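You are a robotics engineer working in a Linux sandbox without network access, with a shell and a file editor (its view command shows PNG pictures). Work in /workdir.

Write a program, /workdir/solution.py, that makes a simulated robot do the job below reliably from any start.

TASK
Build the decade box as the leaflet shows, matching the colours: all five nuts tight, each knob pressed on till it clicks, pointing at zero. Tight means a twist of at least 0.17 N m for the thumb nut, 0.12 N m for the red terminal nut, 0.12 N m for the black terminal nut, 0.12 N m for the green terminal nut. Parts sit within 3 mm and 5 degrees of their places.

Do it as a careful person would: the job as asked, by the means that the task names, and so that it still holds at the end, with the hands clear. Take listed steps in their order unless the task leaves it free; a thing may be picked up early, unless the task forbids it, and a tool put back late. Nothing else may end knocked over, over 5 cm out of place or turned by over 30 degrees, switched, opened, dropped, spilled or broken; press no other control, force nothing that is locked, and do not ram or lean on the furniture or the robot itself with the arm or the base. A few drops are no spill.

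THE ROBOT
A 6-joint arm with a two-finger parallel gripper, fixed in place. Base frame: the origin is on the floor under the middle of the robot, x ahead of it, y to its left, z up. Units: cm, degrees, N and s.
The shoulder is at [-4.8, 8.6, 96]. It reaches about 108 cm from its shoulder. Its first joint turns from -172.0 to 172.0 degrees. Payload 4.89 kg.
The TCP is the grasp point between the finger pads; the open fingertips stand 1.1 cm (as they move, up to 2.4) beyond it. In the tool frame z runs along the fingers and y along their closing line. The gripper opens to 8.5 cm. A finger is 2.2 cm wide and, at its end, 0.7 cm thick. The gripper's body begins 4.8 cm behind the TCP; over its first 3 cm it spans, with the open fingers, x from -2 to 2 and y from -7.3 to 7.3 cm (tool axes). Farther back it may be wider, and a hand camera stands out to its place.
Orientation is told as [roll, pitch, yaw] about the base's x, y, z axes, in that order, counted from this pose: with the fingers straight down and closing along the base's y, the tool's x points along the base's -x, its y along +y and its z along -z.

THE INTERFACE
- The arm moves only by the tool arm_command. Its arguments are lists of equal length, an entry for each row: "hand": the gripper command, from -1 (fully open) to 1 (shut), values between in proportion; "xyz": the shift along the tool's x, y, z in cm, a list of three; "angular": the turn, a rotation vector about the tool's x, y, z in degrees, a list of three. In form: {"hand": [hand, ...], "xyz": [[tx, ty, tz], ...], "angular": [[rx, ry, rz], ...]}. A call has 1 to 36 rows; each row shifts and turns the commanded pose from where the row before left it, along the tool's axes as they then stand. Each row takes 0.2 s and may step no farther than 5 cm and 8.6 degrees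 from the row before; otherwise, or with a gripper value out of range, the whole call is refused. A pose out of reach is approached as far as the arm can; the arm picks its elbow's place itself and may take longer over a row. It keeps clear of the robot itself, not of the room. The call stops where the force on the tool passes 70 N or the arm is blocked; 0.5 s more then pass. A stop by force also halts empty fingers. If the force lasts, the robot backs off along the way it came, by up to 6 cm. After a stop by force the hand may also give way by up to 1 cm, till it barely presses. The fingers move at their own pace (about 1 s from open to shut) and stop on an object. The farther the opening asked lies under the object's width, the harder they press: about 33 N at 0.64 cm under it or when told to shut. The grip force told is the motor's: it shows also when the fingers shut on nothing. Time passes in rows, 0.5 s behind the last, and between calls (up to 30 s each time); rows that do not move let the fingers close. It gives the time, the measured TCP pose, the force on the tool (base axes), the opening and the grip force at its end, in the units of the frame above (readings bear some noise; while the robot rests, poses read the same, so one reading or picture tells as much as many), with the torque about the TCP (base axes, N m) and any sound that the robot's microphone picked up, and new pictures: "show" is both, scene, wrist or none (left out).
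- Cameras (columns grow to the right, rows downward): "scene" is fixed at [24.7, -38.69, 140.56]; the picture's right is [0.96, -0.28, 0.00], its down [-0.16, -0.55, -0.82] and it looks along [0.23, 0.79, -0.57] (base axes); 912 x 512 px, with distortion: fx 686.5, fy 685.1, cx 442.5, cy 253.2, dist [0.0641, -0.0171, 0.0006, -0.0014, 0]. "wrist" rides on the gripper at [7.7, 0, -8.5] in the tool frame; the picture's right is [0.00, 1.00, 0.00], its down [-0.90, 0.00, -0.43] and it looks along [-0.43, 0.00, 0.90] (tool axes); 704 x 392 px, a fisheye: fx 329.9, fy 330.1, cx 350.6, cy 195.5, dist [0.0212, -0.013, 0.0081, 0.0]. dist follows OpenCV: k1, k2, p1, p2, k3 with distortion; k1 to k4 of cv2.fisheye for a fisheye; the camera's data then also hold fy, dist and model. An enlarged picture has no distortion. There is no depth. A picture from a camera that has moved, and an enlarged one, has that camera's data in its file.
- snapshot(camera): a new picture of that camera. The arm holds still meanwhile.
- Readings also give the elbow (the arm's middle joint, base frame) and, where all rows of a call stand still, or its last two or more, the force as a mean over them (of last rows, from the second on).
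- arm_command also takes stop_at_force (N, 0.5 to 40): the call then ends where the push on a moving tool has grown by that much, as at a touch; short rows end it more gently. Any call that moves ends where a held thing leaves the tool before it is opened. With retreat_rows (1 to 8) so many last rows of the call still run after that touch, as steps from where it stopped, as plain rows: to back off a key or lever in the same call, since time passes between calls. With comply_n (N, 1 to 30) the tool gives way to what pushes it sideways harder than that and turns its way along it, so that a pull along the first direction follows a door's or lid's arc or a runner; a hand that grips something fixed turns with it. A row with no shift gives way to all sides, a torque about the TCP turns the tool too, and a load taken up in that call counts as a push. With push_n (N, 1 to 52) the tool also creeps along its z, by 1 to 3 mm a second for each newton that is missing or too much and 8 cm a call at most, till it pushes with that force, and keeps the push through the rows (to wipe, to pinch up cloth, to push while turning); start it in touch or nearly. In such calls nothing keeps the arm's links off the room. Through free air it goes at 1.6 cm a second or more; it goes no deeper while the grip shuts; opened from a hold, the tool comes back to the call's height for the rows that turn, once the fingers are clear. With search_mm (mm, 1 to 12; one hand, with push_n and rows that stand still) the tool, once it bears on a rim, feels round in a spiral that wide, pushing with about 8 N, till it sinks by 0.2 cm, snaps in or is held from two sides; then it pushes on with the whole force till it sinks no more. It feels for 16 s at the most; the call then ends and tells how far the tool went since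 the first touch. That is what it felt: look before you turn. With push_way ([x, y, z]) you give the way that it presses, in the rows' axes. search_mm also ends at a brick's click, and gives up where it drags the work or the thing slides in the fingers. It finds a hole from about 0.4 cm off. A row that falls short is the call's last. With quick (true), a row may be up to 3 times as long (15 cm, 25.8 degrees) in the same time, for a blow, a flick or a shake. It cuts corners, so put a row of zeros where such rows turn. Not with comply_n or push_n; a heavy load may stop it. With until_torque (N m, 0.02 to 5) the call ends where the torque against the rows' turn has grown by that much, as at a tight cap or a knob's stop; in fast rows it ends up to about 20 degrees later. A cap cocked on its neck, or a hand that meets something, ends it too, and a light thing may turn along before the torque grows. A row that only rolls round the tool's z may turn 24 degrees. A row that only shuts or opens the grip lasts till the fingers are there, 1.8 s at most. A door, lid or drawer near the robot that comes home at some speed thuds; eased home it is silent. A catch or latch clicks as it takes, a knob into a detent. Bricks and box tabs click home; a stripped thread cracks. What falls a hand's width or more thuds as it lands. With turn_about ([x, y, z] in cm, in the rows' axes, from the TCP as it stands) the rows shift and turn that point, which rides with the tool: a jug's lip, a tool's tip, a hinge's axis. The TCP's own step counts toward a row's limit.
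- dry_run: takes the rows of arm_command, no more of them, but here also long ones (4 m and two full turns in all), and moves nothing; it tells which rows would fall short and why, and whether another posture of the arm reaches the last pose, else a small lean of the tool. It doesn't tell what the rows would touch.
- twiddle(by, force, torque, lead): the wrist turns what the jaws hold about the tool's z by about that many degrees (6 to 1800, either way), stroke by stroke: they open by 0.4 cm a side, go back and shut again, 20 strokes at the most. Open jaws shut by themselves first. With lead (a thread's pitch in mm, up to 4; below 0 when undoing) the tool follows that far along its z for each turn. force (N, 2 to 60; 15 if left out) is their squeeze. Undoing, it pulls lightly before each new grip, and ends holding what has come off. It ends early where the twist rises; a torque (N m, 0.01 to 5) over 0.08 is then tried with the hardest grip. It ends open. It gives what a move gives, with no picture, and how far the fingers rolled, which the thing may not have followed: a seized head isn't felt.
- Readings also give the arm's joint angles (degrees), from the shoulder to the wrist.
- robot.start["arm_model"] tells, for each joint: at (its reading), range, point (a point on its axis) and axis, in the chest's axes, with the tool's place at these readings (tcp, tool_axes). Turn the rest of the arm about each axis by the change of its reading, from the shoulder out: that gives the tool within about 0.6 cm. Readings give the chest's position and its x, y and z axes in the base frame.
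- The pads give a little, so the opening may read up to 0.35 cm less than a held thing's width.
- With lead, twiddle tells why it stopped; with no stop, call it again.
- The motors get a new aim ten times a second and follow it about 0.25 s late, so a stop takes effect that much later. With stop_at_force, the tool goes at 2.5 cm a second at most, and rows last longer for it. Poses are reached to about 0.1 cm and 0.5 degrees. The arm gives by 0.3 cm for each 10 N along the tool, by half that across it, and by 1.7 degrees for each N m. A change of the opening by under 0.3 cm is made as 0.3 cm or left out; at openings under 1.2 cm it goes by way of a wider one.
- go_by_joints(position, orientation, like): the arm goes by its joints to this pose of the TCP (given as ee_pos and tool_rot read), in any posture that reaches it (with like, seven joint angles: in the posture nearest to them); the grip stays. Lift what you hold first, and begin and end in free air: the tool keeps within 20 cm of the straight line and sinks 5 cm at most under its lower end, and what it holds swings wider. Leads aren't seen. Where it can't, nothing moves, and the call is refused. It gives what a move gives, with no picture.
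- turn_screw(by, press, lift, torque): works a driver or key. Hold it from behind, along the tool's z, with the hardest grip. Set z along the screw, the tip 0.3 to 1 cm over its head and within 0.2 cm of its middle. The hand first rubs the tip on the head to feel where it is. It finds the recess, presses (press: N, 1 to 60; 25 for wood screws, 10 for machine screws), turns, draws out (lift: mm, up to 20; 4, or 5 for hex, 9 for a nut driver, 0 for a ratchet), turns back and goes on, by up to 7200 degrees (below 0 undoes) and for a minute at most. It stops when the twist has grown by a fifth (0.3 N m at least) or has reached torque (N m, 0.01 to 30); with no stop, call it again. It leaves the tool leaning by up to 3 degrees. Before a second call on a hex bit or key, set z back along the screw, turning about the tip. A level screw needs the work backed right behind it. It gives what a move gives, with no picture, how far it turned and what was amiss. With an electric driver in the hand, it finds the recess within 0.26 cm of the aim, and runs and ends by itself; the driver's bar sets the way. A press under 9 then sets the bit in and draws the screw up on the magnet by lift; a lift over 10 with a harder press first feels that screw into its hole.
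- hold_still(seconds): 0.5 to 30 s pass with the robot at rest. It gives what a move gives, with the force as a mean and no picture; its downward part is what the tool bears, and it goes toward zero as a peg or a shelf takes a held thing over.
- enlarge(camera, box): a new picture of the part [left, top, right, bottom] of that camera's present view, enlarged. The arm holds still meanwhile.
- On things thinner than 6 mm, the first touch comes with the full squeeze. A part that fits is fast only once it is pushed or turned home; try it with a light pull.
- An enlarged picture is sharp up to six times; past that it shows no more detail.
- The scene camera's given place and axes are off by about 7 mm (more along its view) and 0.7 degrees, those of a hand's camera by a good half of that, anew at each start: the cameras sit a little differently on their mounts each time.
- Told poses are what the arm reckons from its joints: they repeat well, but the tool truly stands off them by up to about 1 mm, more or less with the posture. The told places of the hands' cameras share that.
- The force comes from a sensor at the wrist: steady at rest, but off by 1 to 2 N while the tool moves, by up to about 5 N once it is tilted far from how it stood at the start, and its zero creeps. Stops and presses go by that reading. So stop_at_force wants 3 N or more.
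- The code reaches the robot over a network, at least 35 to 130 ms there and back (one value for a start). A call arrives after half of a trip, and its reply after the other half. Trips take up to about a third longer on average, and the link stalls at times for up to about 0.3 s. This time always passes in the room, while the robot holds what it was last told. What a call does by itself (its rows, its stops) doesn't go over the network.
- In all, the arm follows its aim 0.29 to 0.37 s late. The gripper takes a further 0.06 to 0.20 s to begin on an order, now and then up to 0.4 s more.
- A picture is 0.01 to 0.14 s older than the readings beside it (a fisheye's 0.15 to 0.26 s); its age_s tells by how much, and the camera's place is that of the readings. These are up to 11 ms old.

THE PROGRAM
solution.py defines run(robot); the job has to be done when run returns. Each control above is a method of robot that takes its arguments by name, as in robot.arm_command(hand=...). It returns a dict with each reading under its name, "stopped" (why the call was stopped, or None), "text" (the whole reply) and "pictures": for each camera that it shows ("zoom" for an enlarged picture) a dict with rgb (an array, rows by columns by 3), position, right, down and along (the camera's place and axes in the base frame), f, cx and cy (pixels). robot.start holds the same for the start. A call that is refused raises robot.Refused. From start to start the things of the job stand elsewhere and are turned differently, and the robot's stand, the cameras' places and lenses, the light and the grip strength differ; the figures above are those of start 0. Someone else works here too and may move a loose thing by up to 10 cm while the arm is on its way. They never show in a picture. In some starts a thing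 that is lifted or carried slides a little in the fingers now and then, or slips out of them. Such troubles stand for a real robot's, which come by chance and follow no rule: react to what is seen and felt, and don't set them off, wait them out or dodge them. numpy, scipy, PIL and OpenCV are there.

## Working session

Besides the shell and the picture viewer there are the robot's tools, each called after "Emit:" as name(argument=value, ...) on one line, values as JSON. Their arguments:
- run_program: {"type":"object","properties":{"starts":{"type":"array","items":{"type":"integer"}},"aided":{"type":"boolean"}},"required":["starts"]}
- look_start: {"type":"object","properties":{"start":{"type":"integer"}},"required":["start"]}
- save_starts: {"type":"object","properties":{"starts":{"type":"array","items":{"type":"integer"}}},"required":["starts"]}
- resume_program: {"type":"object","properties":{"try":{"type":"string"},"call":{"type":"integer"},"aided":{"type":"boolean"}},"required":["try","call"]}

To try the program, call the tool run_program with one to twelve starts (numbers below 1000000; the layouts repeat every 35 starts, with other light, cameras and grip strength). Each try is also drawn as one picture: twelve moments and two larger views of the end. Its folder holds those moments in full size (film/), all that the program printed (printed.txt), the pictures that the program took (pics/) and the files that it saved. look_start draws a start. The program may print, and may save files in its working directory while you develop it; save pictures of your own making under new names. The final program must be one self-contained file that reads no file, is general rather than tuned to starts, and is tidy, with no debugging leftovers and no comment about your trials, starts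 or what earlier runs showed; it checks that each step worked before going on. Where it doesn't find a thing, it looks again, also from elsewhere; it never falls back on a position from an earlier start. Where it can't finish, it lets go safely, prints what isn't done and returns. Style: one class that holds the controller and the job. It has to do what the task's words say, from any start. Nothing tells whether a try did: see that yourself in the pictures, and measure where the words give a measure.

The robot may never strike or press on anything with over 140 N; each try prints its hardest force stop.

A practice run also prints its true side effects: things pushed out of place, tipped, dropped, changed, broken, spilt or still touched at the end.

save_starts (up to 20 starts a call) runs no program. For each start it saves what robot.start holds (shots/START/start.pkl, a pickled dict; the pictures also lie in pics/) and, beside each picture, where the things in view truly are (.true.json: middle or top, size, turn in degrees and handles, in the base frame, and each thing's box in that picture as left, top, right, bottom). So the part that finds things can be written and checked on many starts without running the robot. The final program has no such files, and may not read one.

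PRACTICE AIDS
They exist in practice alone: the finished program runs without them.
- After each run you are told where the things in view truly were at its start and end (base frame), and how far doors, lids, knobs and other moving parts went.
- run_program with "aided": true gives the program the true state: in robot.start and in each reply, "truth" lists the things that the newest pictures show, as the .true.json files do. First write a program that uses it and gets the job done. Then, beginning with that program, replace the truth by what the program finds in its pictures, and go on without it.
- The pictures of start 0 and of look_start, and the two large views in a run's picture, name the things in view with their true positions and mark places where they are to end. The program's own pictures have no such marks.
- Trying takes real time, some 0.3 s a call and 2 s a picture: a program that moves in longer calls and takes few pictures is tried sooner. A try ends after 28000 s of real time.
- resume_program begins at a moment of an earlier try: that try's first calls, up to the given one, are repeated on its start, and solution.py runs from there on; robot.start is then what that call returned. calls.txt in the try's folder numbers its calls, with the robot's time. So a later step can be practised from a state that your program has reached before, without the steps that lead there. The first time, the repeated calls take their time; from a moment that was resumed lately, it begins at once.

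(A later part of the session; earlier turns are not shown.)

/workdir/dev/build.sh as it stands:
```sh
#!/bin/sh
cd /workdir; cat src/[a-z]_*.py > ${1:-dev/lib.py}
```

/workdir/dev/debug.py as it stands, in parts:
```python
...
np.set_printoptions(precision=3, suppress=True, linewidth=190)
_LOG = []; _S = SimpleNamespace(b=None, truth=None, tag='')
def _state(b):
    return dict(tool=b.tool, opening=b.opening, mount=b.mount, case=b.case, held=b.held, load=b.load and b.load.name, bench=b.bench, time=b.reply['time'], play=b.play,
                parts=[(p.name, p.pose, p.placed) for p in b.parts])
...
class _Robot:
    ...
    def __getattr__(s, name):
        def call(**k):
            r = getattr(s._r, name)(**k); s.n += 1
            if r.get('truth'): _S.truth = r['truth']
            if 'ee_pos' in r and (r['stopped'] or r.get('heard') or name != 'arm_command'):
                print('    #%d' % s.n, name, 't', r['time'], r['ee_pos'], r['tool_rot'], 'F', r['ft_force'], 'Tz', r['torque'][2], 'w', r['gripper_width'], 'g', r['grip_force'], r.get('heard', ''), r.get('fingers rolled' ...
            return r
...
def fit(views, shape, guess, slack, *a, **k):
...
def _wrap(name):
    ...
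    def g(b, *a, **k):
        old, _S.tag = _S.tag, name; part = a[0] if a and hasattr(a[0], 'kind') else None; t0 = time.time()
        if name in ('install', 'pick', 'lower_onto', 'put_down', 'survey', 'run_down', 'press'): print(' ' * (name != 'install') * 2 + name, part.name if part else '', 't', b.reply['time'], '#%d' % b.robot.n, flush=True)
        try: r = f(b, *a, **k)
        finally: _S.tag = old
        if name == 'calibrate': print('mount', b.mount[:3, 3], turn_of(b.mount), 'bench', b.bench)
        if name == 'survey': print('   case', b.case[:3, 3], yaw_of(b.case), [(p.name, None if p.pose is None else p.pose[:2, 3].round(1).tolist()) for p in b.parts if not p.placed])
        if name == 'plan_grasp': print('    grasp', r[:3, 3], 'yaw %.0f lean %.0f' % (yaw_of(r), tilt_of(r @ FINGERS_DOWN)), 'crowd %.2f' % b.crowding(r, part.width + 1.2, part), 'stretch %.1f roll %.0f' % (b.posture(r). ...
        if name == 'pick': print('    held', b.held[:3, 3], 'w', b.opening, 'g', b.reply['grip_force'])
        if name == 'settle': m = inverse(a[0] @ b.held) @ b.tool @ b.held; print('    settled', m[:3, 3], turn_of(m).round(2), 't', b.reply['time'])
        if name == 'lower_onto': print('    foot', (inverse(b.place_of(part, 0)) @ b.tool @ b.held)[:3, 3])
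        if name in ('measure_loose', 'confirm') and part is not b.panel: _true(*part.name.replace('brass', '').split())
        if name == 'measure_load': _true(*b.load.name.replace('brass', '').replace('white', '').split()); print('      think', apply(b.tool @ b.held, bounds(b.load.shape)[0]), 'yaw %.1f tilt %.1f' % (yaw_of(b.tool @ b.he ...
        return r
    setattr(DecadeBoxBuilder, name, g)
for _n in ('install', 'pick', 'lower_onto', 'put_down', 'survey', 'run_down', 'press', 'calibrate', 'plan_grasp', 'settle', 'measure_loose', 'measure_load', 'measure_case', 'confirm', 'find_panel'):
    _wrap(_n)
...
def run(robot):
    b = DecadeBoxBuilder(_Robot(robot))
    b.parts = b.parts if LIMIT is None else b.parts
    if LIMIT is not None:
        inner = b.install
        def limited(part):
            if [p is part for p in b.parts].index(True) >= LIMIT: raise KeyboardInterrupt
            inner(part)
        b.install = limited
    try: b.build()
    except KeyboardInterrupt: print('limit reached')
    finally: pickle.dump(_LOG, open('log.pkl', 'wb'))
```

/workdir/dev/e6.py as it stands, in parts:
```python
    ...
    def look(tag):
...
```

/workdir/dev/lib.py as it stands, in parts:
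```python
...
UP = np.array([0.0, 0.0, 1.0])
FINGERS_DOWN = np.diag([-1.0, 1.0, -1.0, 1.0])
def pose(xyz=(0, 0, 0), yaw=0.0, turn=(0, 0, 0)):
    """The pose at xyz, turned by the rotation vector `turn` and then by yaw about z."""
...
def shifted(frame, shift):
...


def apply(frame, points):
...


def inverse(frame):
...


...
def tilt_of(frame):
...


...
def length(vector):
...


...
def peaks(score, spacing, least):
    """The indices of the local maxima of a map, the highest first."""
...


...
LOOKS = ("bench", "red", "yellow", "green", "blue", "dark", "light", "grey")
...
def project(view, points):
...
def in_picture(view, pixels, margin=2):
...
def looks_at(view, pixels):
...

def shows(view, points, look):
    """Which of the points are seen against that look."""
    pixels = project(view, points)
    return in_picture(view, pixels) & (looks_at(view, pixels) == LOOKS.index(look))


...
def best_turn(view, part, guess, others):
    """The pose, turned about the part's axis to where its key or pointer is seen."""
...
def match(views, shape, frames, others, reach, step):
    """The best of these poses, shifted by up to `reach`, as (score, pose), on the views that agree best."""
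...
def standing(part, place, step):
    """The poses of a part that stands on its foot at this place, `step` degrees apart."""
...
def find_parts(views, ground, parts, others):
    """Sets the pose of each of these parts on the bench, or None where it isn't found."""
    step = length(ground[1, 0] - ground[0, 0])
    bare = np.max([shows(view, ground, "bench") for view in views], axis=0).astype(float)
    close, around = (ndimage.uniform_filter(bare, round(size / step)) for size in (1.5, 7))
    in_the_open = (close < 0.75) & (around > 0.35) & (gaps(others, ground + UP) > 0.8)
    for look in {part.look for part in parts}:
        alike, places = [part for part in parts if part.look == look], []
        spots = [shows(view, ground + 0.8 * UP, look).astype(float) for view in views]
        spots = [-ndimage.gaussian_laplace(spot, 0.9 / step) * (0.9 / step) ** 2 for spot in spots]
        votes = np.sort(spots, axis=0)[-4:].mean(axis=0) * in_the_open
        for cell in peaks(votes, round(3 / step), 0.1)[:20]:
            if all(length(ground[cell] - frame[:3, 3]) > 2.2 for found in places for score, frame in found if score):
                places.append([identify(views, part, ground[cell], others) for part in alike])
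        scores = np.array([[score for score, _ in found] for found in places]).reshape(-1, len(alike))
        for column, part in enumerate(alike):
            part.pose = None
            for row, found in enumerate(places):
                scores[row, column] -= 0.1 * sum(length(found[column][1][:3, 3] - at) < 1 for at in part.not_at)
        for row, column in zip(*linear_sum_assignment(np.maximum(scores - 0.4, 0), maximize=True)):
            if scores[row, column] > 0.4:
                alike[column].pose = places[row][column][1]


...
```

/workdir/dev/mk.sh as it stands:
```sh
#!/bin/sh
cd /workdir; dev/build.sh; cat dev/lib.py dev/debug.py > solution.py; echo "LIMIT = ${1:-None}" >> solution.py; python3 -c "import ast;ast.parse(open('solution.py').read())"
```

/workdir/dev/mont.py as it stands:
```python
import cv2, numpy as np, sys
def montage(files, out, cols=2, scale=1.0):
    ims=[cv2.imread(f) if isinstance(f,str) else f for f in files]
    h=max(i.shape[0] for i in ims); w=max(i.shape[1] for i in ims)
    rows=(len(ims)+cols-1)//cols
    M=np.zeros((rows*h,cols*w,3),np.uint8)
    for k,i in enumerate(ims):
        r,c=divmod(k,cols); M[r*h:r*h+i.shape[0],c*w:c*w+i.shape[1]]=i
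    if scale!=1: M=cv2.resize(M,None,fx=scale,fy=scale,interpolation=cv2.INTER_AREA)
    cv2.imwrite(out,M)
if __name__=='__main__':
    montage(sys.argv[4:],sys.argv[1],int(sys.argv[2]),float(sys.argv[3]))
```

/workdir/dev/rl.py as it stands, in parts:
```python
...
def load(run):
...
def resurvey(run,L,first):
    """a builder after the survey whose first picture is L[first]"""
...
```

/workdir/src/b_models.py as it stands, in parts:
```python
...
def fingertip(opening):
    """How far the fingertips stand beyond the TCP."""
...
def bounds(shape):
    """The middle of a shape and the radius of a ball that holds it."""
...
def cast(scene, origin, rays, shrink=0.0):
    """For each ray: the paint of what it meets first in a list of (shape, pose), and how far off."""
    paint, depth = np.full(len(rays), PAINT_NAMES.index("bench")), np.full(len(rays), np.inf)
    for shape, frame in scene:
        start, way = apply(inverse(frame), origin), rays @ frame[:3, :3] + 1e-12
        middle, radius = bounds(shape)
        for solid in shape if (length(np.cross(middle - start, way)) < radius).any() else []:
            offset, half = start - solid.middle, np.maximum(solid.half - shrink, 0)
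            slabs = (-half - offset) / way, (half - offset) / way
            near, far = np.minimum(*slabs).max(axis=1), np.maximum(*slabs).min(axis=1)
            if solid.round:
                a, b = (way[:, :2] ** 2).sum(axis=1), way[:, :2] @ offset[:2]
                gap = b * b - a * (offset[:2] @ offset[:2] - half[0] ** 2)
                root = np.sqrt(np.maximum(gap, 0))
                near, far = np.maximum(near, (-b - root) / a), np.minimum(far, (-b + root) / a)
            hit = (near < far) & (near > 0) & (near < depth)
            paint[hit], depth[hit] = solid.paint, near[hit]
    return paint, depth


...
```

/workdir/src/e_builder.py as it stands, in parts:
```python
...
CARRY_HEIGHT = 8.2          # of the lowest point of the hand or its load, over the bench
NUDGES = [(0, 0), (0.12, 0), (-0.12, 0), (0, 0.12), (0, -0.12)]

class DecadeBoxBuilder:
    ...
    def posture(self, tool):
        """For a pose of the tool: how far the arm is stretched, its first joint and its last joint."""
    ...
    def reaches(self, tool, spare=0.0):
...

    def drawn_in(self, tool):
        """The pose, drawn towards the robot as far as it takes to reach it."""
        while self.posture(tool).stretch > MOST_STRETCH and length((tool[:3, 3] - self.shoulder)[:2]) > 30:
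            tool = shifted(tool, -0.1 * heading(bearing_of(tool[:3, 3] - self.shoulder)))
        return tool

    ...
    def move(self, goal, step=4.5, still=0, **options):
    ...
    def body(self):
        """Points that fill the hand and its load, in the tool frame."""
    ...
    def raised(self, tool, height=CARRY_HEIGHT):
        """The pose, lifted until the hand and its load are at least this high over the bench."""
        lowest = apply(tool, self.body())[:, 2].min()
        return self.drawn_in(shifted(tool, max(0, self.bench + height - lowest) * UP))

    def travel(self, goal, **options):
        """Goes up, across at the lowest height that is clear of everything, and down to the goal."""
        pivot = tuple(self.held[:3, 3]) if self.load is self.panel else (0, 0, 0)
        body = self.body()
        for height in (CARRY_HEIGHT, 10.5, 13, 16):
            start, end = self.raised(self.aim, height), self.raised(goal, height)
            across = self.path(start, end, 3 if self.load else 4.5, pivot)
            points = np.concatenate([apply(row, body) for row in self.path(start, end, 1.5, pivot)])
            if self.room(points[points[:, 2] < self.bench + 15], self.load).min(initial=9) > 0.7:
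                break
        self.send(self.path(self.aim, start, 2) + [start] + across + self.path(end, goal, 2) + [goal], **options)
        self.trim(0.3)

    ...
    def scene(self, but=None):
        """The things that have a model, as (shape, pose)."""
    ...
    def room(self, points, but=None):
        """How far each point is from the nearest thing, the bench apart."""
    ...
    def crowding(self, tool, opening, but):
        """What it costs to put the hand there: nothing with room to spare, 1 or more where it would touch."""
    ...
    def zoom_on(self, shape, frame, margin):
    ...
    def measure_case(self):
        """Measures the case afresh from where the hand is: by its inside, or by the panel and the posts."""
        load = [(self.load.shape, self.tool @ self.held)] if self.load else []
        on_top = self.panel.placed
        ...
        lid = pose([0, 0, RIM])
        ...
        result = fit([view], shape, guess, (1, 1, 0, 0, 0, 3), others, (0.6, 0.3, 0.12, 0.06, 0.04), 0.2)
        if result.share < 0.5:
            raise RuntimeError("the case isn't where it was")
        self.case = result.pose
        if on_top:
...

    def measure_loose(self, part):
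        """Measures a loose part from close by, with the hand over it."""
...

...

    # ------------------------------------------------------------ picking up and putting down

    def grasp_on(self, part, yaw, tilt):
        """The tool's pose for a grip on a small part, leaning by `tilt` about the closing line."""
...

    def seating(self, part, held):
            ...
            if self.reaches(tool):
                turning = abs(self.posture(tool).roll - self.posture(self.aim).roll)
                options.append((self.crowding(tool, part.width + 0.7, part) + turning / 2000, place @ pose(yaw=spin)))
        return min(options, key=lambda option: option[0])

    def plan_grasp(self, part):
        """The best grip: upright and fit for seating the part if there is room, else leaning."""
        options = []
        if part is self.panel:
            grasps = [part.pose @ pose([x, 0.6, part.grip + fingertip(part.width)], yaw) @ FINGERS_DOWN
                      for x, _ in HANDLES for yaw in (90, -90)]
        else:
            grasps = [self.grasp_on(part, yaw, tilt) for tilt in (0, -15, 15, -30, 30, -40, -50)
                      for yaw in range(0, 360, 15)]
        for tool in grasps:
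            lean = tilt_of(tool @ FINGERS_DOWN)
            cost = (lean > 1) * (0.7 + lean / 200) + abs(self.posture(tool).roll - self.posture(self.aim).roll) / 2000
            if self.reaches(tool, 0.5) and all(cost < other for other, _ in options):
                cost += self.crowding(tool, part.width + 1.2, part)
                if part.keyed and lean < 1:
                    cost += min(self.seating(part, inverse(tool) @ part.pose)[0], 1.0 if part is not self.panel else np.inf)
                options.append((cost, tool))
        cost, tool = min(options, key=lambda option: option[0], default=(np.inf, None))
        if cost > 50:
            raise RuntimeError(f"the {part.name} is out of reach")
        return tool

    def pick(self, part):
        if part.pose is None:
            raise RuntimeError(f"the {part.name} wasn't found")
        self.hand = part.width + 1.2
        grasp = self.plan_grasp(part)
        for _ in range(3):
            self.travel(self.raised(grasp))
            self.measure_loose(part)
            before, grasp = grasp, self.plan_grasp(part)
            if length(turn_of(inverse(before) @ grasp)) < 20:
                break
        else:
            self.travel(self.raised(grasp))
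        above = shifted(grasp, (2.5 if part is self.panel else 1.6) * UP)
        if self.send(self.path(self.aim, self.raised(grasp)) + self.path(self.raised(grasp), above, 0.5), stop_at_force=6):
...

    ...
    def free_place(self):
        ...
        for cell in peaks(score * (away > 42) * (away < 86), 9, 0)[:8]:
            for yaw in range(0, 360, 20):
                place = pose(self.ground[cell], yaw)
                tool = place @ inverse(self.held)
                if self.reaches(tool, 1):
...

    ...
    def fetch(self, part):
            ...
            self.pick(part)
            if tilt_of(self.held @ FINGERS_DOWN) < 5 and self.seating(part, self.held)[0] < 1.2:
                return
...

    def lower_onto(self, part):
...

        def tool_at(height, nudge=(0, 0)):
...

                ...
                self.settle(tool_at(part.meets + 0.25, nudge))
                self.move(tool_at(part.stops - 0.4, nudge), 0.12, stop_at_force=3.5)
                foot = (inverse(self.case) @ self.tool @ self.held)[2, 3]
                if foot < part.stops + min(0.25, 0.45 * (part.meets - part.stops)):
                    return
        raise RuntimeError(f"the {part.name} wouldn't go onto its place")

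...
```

```bash
cd /workdir && python3 - <<'EOF'
def sub(path,a,b,n=1):
    s=open(path).read(); assert s.count(a)>=1,(path,a); open(path,'w').write(s.replace(a,b) if n==0 else s.replace(a,b,n))
def between(path,a,b,new):
    s=open(path).read(); i=s.index(a); j=s.index(b,i); open(path,'w').write(s[:i]+new+s[j:])
e='src/e_builder.py'
sub(e,'''        if result.share < 0.5:
            raise RuntimeError("the case isn't where it was")''','''        if result.share < 0.35:
            raise RuntimeError("the case isn't where it was")''')
between(e,'    def measure_loose','    # ------------------------------------------------------------ picking','''    def measure_loose(self, part, any_turn=False):
        """Measures a loose part from close by, with the hand over it."""
        others, guess = self.scene(part), part.pose
        view = self.zoom_on(part.shape, guess, 1.2)
        if part is not self.panel:
            guess = match([view], part.shape, standing(part, guess[:3, 3], 30) if any_turn else [guess],
                          others, 0.8, 0.1)[1]
        if any_turn:
            guess = best_turn(view, part, guess, others)
        result = fit([view], part.shape, guess, (1, 1, 0, 0, 0, 8 * part.keyed), others,
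                     (0.4, 0.2, 0.1, 0.05, 0.04), 0.2 if part is self.panel else 0.1)
        if result.share < 0.5:
            part.not_at.append(part.pose[:3, 3])
            raise RuntimeError(f"the {part.name} isn't where it was")
        part.pose = result.pose

    def measure_load(self):
        """Measures how the part lies in the fingers now."""
        part, guess, others = self.load, self.tool @ self.held, self.scene(self.load)
        view = self.zoom_on(part.shape, guess, 0.5)
        spacing, large = 0.2 if part is self.panel else 0.07, part.kind in ("deck", "panel")
        steady = fit([view], part.shape, guess, (0.3, 0.3, 0.3 * large, 3 * large, 3 * large, 8 * part.keyed),
                     others, (0.15, 0.08, 0.04), spacing)
        slid = fit([view], part.shape, guess, (1, 1, 1, 10, 10, 8 * part.keyed),
                   others, (0.6, 0.3, 0.15, 0.08, 0.04), spacing)
        best = slid if slid.share > steady.share + (0 if large else 0.12) else steady
        if best.share < 0.5:
            raise RuntimeError(f"the {part.name} has shifted in the fingers")
        self.held = inverse(self.tool) @ best.pose

''')
between(e,'    def plan_grasp','        above = shifted(grasp, (2.5','''    def plan_grasp(self, part):
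        """The best grip. One that leans, or that won't do for seating the part, costs a detour."""
        options = []
        if part is self.panel:
            grasps = [part.pose @ pose([x, 0.6, part.grip + fingertip(part.width)], yaw) @ FINGERS_DOWN
                      for x, _ in HANDLES for yaw in (90, -90)]
        else:
            grasps = [self.grasp_on(part, yaw, tilt) for tilt in LEANS for yaw in range(0, 360, 10)]
        for tool in grasps:
            lean = tilt_of(tool @ FINGERS_DOWN)
            cost = (lean > 1) * DETOUR + lean / 200 + self.turning(tool)
            if self.reaches(tool, 0.3) and all(cost < other for other, _ in options):
                cost += self.crowding(tool, part.width + 1.2, part)
                if part.keyed and lean < 1:
                    seating = self.seating(part, inverse(tool) @ part.pose)[0]
                    cost += seating if part is self.panel else min(seating, DETOUR)
                options.append((cost, tool))
        cost, tool = min(options, key=lambda option: option[0], default=(np.inf, None))
        if cost > 50:
            raise RuntimeError(f"the {part.name} is out of reach")
        return tool

    def pick(self, part):
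        if part.pose is None:
            raise RuntimeError(f"the {part.name} wasn't found")
        self.hand = part.width + 1.2
        if part.kind in ("deck", "knob"):
            self.travel(self.raised(self.plan_grasp(part) @ pose([-6, 0, 0])))
            self.measure_loose(part, any_turn=True)
        grasp = self.plan_grasp(part)
        self.travel(self.raised(grasp))
        grip = inverse(part.pose) @ grasp
        self.measure_loose(part)
        grasp = part.pose @ grip
''')
sub(e,'''                turning = abs(self.posture(tool).roll - self.posture(self.aim).roll)
                options.append((self.crowding(tool, part.width + 0.7, part) + turning / 2000, place @ pose(yaw=spin)))
''','''                cost = self.crowding(tool, part.width + 0.7, part) + self.turning(tool)
                options.append((cost, place @ pose(yaw=spin)))
''')
sub(e,'''    def drawn_in(self''','''    def turning(self, tool):
        """A small cost for the roll of the wrist that it takes to get there."""
        return abs(self.posture(tool).roll - self.posture(self.aim).roll) / 2000

    def drawn_in(self''')
sub(e,'''                    turning = abs(self.posture(tool).roll - self.posture(self.aim).roll)
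                    options.append((self.crowding(tool, self.load.width + 0.7, None) + turning / 2000 - score[cell] / 40, place))
''','''                    cost = self.crowding(tool, self.load.width + 0.7, None) + self.turning(tool)
                    options.append((cost + later - score[cell] / 40, place))
''')
sub(e,'''            for yaw in range(0, 360, 20):
                place = pose(self.ground[cell], yaw)
''','''            later = np.mean([self.crowding(pose(self.ground[cell] + 3.5 * UP, yaw) @ FINGERS_DOWN, 3.7, None)
                             for yaw in range(0, 360, 45)])
            for yaw in range(0, 360, 20):
                place = pose(self.ground[cell], yaw)
''')
sub(e,'''NUDGES = [''','''LEANS = (0, -15, 15, -30, 30, -40, -50, -60)
DETOUR = 1.0                # the cost of standing a part elsewhere for a better grip
NUDGES = [''')
sub(e,'self.seating(part, self.held)[0] < 1.2','self.seating(part, self.held)[0] < 1.2 * DETOUR')
sub(e,'''        lowest = apply(tool, self.body())[:, 2].min()
        return self.drawn_in(shifted(tool, max(0, self.bench + height - lowest) * UP))
''','''        body = self.body()
        tool = self.drawn_in(shifted(tool, max(0, self.bench + height - apply(tool, body)[:, 2].min()) * UP))
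        while self.room(apply(tool, body), self.load).min() < 0.5 and tool[2, 3] < self.bench + 20:
            tool = self.drawn_in(shifted(tool, UP))
        return tool
''')
sub(e,'''                self.move(tool_at(part.stops - 0.4, nudge), 0.12, stop_at_force=3.5)
                foot = (inverse(self.case) @ self.tool @ self.held)[2, 3]
                if foot < part.stops + min(0.25, 0.45 * (part.meets - part.stops)):
                    return
''','''                if not self.move(tool_at(part.stops - 0.7, nudge), 0.12, stop_at_force=3.5):
                    raise RuntimeError(f"the {part.name} met nothing at its place")
                foot = (inverse(self.case) @ self.tool @ self.held)[2, 3]
                if foot < part.stops + min(0.25, 0.45 * (part.meets - part.stops)):
                    return
''')
d='dev/debug.py'
sub(d,'''_LOG = [];''','''import builtins
_OUT = open('debug.txt', 'w')
def print(*a, **k):
    builtins.print(*a, file=_OUT, flush=True)
    if str(a[0]).startswith(('Trouble', 'Not done', 'The decade')): builtins.print(*a)
_LOG = [];''')
sub(d,'play=b.play,','play=b.play, site=b.site, rest=b.rest,')
sub(d,"if name in ('install', 'pick', 'lower_onto', 'put_down', 'survey', 'run_down', 'press'):","if name in ('install', 'pick', 'lower_onto', 'put_down', 'survey', 'run_down', 'press', 'tighten'):")
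sub(d,"'confirm', 'find_panel')","'confirm', 'find_panel', 'tighten')")
sub(d,"        if name == 'plan_grasp'","        if name == 'survey' and b.reply['time'] > 45: [print('      TRUE', t['name'], t['centre'], t['yaw'], t['tilt'], t['foot_top_z']) for t in _S.truth or [] if t['tilt']]\n        if name == 'plan_grasp'")
sub(d,"(r['stopped'] or r.get('heard') or name != 'arm_command')","(r['stopped'] or r.get('heard') or name != 'arm_command' or _S.tag in ('press', 'run_down'))")
sub(d,"r = getattr(s._r, name)(**k); s.n += 1","r = getattr(s._r, name)(**k); s.n += 1; _CALLS.append((s.n, name, _S.tag, {a: v for a, v in k.items() if a not in ('xyz', 'angular', 'hand')}, {a: v for a, v in r.items() if a not in ('pictures', 'truth')}))")
sub(d,"_LOG = [];","_CALLS = []; _LOG = [];")
sub(d,"finally: pickle.dump(_LOG, open('log.pkl', 'wb'))","finally: pickle.dump(_LOG, open('log.pkl', 'wb')); pickle.dump(_CALLS, open('calls.pkl', 'wb'))")
EOF
dev/mk.sh; sed -i 's/for n in(.measure_case.,.measure_load.,.measure_loose.,.confirm.,.tighten.): setattr(b,n,lambda \*a:None)/for n in("measure_case","measure_load","measure_loose","confirm","tighten","lower_onto"): setattr(b,n,lambda *a,**k:None)/' dev/t3.py; (python3 dev/t3.py 4 1 > /tmp/o1 2>&1 & python3 dev/t3.py 3 2 > /tmp/o2 2>&1; wait); cat /tmp/o1 /tmp/o2 | grep -v "^  [a-z ]*\[[0-9. ]*\] \[yaw [-0-9]* lean 0 crowd 0.0[0-9] ....\] [0-9]* s"
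```

```text
survey 18.325766563415527 t 11.599999999999994
  red deck [79.96 66.92] [yaw 180 lean 30 crowd 0.00 0.1s][yaw 110 lean 0 crowd 0.00 0.2s][yaw 80 lean 0 crowd 0.00 0.2s] 36 s cpu 0.9
  green deck [80.43 75.61] [yaw -110 lean 50 crowd 0.00 0.1s][yaw 70 lean 0 crowd 0.00 0.2s][yaw 140 lean 0 crowd 0.00 0.2s] 39 s cpu 1.1
  red knob [60.94 74.25] [yaw -110 lean 15 crowd 0.00 0.1s][yaw 60 lean 0 crowd 0.00 0.2s][yaw 90 lean 0 crowd 0.00 0.2s] 41 s cpu 1.0
  yellow knob [71.78 70.94] [yaw 70 lean 15 crowd 0.02 0.1s][yaw 90 lean 0 crowd 0.00 0.2s][yaw 80 lean 0 crowd 0.00 0.2s] 39 s cpu 1.1
  green knob [43.78 73.1 ] [yaw 40 lean 0 crowd 0.00 0.2s][yaw 20 lean 0 crowd 0.00 0.2s] 16 s cpu 0.5
  blue knob [67.47 82.22] [yaw -160 lean 50 crowd 5.51 0.1s][yaw 180 lean 0 crowd 0.00 0.2s] 48 s cpu 1.0
worst [np.float64(81.28979322363854), np.float64(162.00010890252943)] 718.5000000000202
survey 16.99975275993347 t 11.799999999999994
  green deck [81.74 52.98] [yaw 80 lean 15 crowd 0.00 0.1s][yaw 10 lean 0 crowd 0.00 0.2s][yaw -0 lean 0 crowd 0.00 0.3s] 34 s cpu 1.3
  yellow knob [81.01 59.55] [yaw -120 lean 15 crowd 0.00 0.1s][yaw -80 lean 0 crowd 0.00 0.3s] 39 s cpu 1.3
worst [np.float64(81.23297566336916), np.float64(162.0001003325877)] 633.7000000000041
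survey 18.44364023208618 t 12.79999999999999
  red deck [45.49 79.36] [yaw 150 lean 0 crowd 0.00 0.2s][yaw 130 lean 0 crowd 0.00 0.2s] 12 s cpu 0.4
  green deck [68.45 79.95] [yaw 70 lean 30 crowd 0.00 0.1s][yaw 60 lean 0 crowd 0.00 0.3s] 36 s cpu 1.3
  red knob [51.74 75.01] [yaw -10 lean 0 crowd 0.00 0.2s][yaw -0 lean 0 crowd 0.00 0.2s] 18 s cpu 0.4
  yellow knob [75.91 67.83] [yaw 20 lean 15 crowd 0.00 0.1s][yaw -20 lean 0 crowd 0.00 0.2s] 40 s cpu 1.1
  green knob [54.62 80.43] [yaw -10 lean 15 crowd 0.00 0.1s][yaw 40 lean 0 crowd 0.00 0.2s][yaw 120 lean 0 crowd 0.00 0.2s] 39 s cpu 1.1
  blue knob [61.33 72.17] [yaw 100 lean 0 crowd 0.00 0.2s][yaw 90 lean 0 crowd 0.00 0.2s] 16 s cpu 0.4
worst [np.float64(81.29277134559617), np.float64(162.00007539461282)] 664.5000000000098
survey 18.13171648979187 t 11.399999999999995
  TROUBLE the black collar wasn't found
  black collar None  0 s cpu 0.0
  red knob [64.05 54.85] [yaw 170 lean 0 crowd 0.00 0.2s][yaw 30 lean 0 crowd 0.00 0.2s] 21 s cpu 0.5
  yellow knob [83.39 51.54] [yaw -10 lean 15 crowd 0.00 0.1s][yaw -40 lean 0 crowd 0.00 0.2s] 41 s cpu 1.2
  blue knob [70.3  58.68] [yaw -60 lean 0 crowd 0.20 0.3s] 16 s cpu 0.5
worst [np.float64(81.27238701593821), np.float64(162.00009684793372)] 615.1000000000007
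```

```bash
cd /workdir && grep -h "   case" runs/017_start2/printed.txt | cut -c200-900; cat > dev/_a.py <<'EOF'
from rl import *
import cProfile,pstats
run='017_start2'; L=load(run)
_i=lib.identify
def ident(views,part,place,others):
    r=_i(views,part,place,others)
    if part.look=='dark': print(part.name,place[:2],'%.2f'%r[0],r[1][:2,3])
    return r
lib.identify=ident
cProfile.run('b=resurvey(run,L,5)','/tmp/prof'); pstats.Stats('/tmp/prof').sort_stats('cumtime').print_stats(22)
ims=[]
for e in L[5:11]:
    v=view(e); p=project(v,np.array([43.7,29.4,74.6])).astype(int)
    if in_picture(v,p,25):
        s=np.s_[p[1]-25:p[1]+25,p[0]-25:p[0]+25]; pal=np.array([(145,134,112),(0,0,255),(0,255,255),(0,255,0),(255,0,0),(0,0,0),(255,255,255),(128,128,128)],np.uint8)
        ims+=[cv2.resize(np.vstack([e.pic['rgb'][s][...,::-1],pal[v.looks[s]]]),None,fx=5,fy=5,interpolation=0)]
montage(ims,'view/a.png',6,1)
EOF
python3 dev/_a.py | cut -c1-150
```

```text
 ('brass thumb nut', [73.8, 9.4]), ('brass thumb nut', [80.3, 29.9]), ('red collar', [78.0, 14.0]), ('black collar', [43.7, 29.3]), ('green collar', [77.2, 53.6]), ('red terminal nut', [49.8, 11.7]), ('black terminal nut', [65.9, 16.2]), ('green terminal nut', [57.6, 15.5]), ('red knob', [64.1, 54.8]), ('yellow knob', [83.5, 51.5]), ('green knob', [61.7, 60.3]), ('blue knob', [70.4, 58.6])]
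 ('brass thumb nut', [73.8, 9.4]), ('brass thumb nut', [80.3, 29.9]), ('red collar', [78.0, 14.0]), ('black collar', [43.6, 29.3]), ('green collar', [77.2, 53.6]), ('red terminal nut', [49.7, 11.7]), ('black terminal nut', [65.9, 16.2]), ('green terminal nut', [57.6, 15.5]), ('red knob', [64.1, 54.8]), ('yellow knob', [83.5, 51.5]), ('green knob', [61.7, 60.3]), ('blue knob', [70.4, 58.6])]
black collar [65.945 16.025] 0.52 [65.966 16.001]
black terminal nut [65.945 16.025] 0.64 [65.885 16.217]
black collar [70.014 64.481] 0.38 [70.416 65.204]
black terminal nut [70.014 64.481] 0.36 [70.313 65.049]
black collar [74.302 46.429] 0.00 [74.302 46.429]
black terminal nut [74.302 46.429] 0.00 [73.102 45.229]
black collar [76.179 35.906] 0.00 [76.179 35.906]
black terminal nut [76.179 35.906] 0.00 [76.179 35.906]
black collar [ 64.011 -20.955] 0.36 [ 63.901 -21.033]
black terminal nut [ 64.011 -20.955] 0.35 [ 64.015 -21.687]
black collar [75.232 40.418] 0.00 [75.232 40.418]
black terminal nut [75.232 40.418] 0.00 [75.232 40.418]
black collar [71.056 25.466] 0.44 [70.434 26.065]
black terminal nut [71.056 25.466] 0.42 [70.425 25.873]
black collar [62.473 61.069] 0.00 [62.673 60.669]
black terminal nut [62.473 61.069] 0.00 [62.073 60.869]
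black collar [69.672 77.986] 0.00 [70.072 78.786]
black terminal nut [69.672 77.986] 0.00 [70.072 78.386]
black collar [73.562 25.936] 0.50 [75.177 26.985]
black terminal nut [73.562 25.936] 0.46 [74.572 26.637]
black collar [71.207 80.968] 0.00 [71.607 81.168]
black terminal nut [71.207 80.968] 0.00 [70.207 79.768]
black collar [70.949 58.969] 0.00 [71.149 59.169]
black terminal nut [70.949 58.969] 0.00 [70.749 59.169]
black collar [80.519 64.857] 0.00 [80.919 65.257]
black terminal nut [80.519 64.857] 0.00 [80.719 65.057]
black collar [ 84.498 -22.195] 0.00 [ 84.098 -21.795]
black terminal nut [ 84.498 -22.195] 0.00 [ 83.698 -21.195]
black collar [64.902 55.04 ] 0.00 [65.102 55.04 ]
black terminal nut [64.902 55.04 ] 0.00 [64.702 54.84 ]
black collar [77.132 31.895] 0.00 [77.132 31.895]
black terminal nut [77.132 31.895] 0.00 [77.132 31.895]
black collar [43.605 29.788] 0.62 [43.717 29.279]
black terminal nut [43.605 29.788] 0.45 [43.64  29.465]
black collar [86.037 23.79 ] 0.00 [87.237 24.19 ]
black terminal nut [86.037 23.79 ] 0.00 [86.837 23.79 ]
black collar [69.836 91.985] 0.35 [70.206 92.275]
black terminal nut [69.836 91.985] 0.00 [70.036 91.985]
black collar [84.136 74.816] 0.00 [83.936 73.616]
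black terminal nut [84.136 74.816] 0.00 [83.736 73.616]
Sat Dec 26 16:01:25 2026    /tmp/prof

         9253967 function calls (9252024 primitive calls) in 20.854 seconds

   Ordered by: cumulative time
   List reduced from 488 to 22 due to restriction <22>

   ncalls  tottime  percall  cumtime  percall filename:lineno(function)
        1    0.000    0.000   20.854   20.854 {built-in method builtins.exec}
        1    0.000    0.000   20.854   20.854 <string>:1(<module>)
        1    0.000    0.000   20.854   20.854 /workdir/dev/rl.py:37(resurvey)
        1    0.000    0.000   20.800   20.800 /workdir/dev/lib.py:874(survey)
        1    0.008    0.008   12.129   12.129 /workdir/dev/lib.py:567(find_parts)
      180    0.001    0.000   11.941    0.066 /workdir/dev/_a.py:5(ident)
      180    0.002    0.000   11.931    0.066 /workdir/dev/lib.py:557(identify)
      235    0.015    0.000   10.114    0.043 /workdir/dev/lib.py:501(match)
     4050    1.326    0.000   10.069    0.002 /workdir/dev/lib.py:476(likeness)
     9020    2.256    0.000    9.231    0.001 /workdir/dev/lib.py:251(cast)
       55    0.000    0.000    7.839    0.143 /workdir/dev/rl.py:34(_fit)
       55    0.008    0.000    7.839    0.143 /workdir/dev/lib.py:433(fit)
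        2    0.033    0.017    7.701    3.851 /workdir/dev/lib.py:517(find_plate)
   482091    6.179    0.000    6.179    0.000 {method 'reduce' of 'numpy.ufunc' objects}
      708    0.076    0.000    4.660    0.007 /workdir/dev/lib.py:390(visible_edges)
    47417    0.843    0.000    2.530    0.000 /workdir/dev/lib.py:352(project)
```

View /workdir/view/a.png

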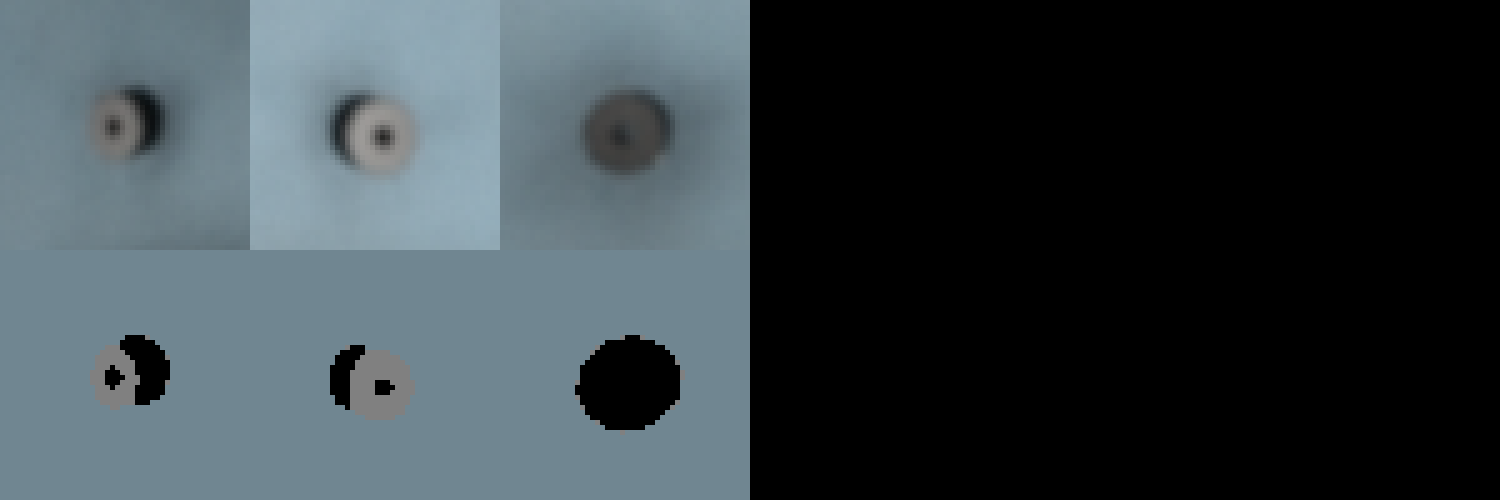

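```bash
cd /workdir && cat > dev/ed.py <<'EOF'
def sub(path,a,b,n=1):
    s=open(path).read(); assert s.count(a)>=1,(path,a); open(path,'w').write(s.replace(a,b) if n==0 else s.replace(a,b,n))
def between(path,a,b,new):
    s=open(path).read(); i=s.index(a); j=s.index(b,i); open(path,'w').write(s[:i]+new+s[j:])
A,B,C,D,E=('/workdir/src/%s.py'%n for n in('a_geometry','b_models','c_pictures','d_finding','e_builder'))
DBG='/workdir/dev/debug.py'
EOF
cat > dev/_e.py <<'EOF'
from ed import *
sub(C,'''def shows(view, points, look):
    """Which of the points are seen against that look."""
    pixels = project(view, points)
    return in_picture(view, pixels) & (looks_at(view, pixels) == LOOKS.index(look))
''','''def shows(view, points, *looks):
    """Which of the points are seen against one of these looks."""
    pixels = project(view, points)
    return in_picture(view, pixels) & np.isin(looks_at(view, pixels), [LOOKS.index(look) for look in looks])
''')
sub(D,'''        spots = [shows(view, ground + 0.8 * UP, look).astype(float) for view in views]
''','''        glossy = ["grey"] if look == "dark" else []
        spots = [shows(view, ground + 0.8 * UP, look, *glossy).astype(float) for view in views]
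''')
sub(D,'''votes = np.sort(spots, axis=0)[-4:].mean(axis=0) * in_the_open
        for cell in peaks(votes, round(3 / step), 0.1)[:20]:''','''votes = np.sort(spots, axis=0)[-4:].mean(axis=0) * in_the_open * around
        for cell in peaks(votes, round(3 / step), 0.06)[:14]:''')
sub(B,'''            near, far = np.minimum(*slabs).max(axis=1), np.maximum(*slabs).min(axis=1)
''','''            near, far = np.minimum(*slabs).max(axis=0), np.maximum(*slabs).min(axis=0)
''')
sub(B,'''            slabs = (-half - offset) / way, (half - offset) / way
''','''            slabs = (-half - offset)[:, None] / way, (half - offset)[:, None] / way
''')
sub(B,'''a, b = (way[:, :2] ** 2).sum(axis=1), way[:, :2] @ offset[:2]''','''a, b = way[0] ** 2 + way[1] ** 2, offset[:2] @ way[:2]''')
sub(B,'''rays @ frame[:3, :3] + 1e-12
        middle, radius = bounds(shape)
        for solid in shape if (length(np.cross(middle - start, way)) < radius).any() else []:''','''frame[:3, :3].T @ rays.T + 1e-12
        middle, radius = bounds(shape)
        within_sight = ((middle - start) @ way) ** 2 > length(middle - start) ** 2 - radius ** 2
        for solid in shape if within_sight.any() else []:''')
EOF
python3 dev/_e.py; dev/mk.sh; cat > dev/_a.py <<'EOF'
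from rl import *
for run in ('017_start2','017_start0','017_start1','017_start6'):
    L=load(run); t0=time.time(); b=resurvey(run,L,5); print(run,'%.0f s'%(time.time()-t0),[p.name for p,(n,po,_) in zip(b.parts,L[11].st.parts) if p.pose is None or length((p.pose-po)[:3,3])>.5])
EOF
python3 dev/_a.py & python3 dev/t3.py 2 3 | grep -E "TROUBLE|survey|collar"; wait
```

```text
survey 13.162299156188965 t 11.399999999999995
  red collar [77.99 14.09] [yaw -140 lean 0 crowd 0.00 0.1s] 11 s cpu 0.1
  black collar [43.62 29.33] [yaw -120 lean 0 crowd 0.00 0.1s] 12 s cpu 0.1
  green collar [77.17 53.65] [yaw -110 lean 0 crowd 0.00 0.1s] 12 s cpu 0.1
survey 13.10615062713623 t 12.79999999999999
  red collar [59.14 37.82] [yaw -130 lean 0 crowd 0.00 0.1s] 10 s cpu 0.1
  black collar [39.79 39.56] [yaw -120 lean 0 crowd 0.00 0.1s] 11 s cpu 0.1
  green collar [53.87 22.98] [yaw -140 lean 0 crowd 0.00 0.1s] 11 s cpu 0.1
017_start2 13 s []
017_start0 12 s []
017_start1 12 s []
017_start6 13 s []
```

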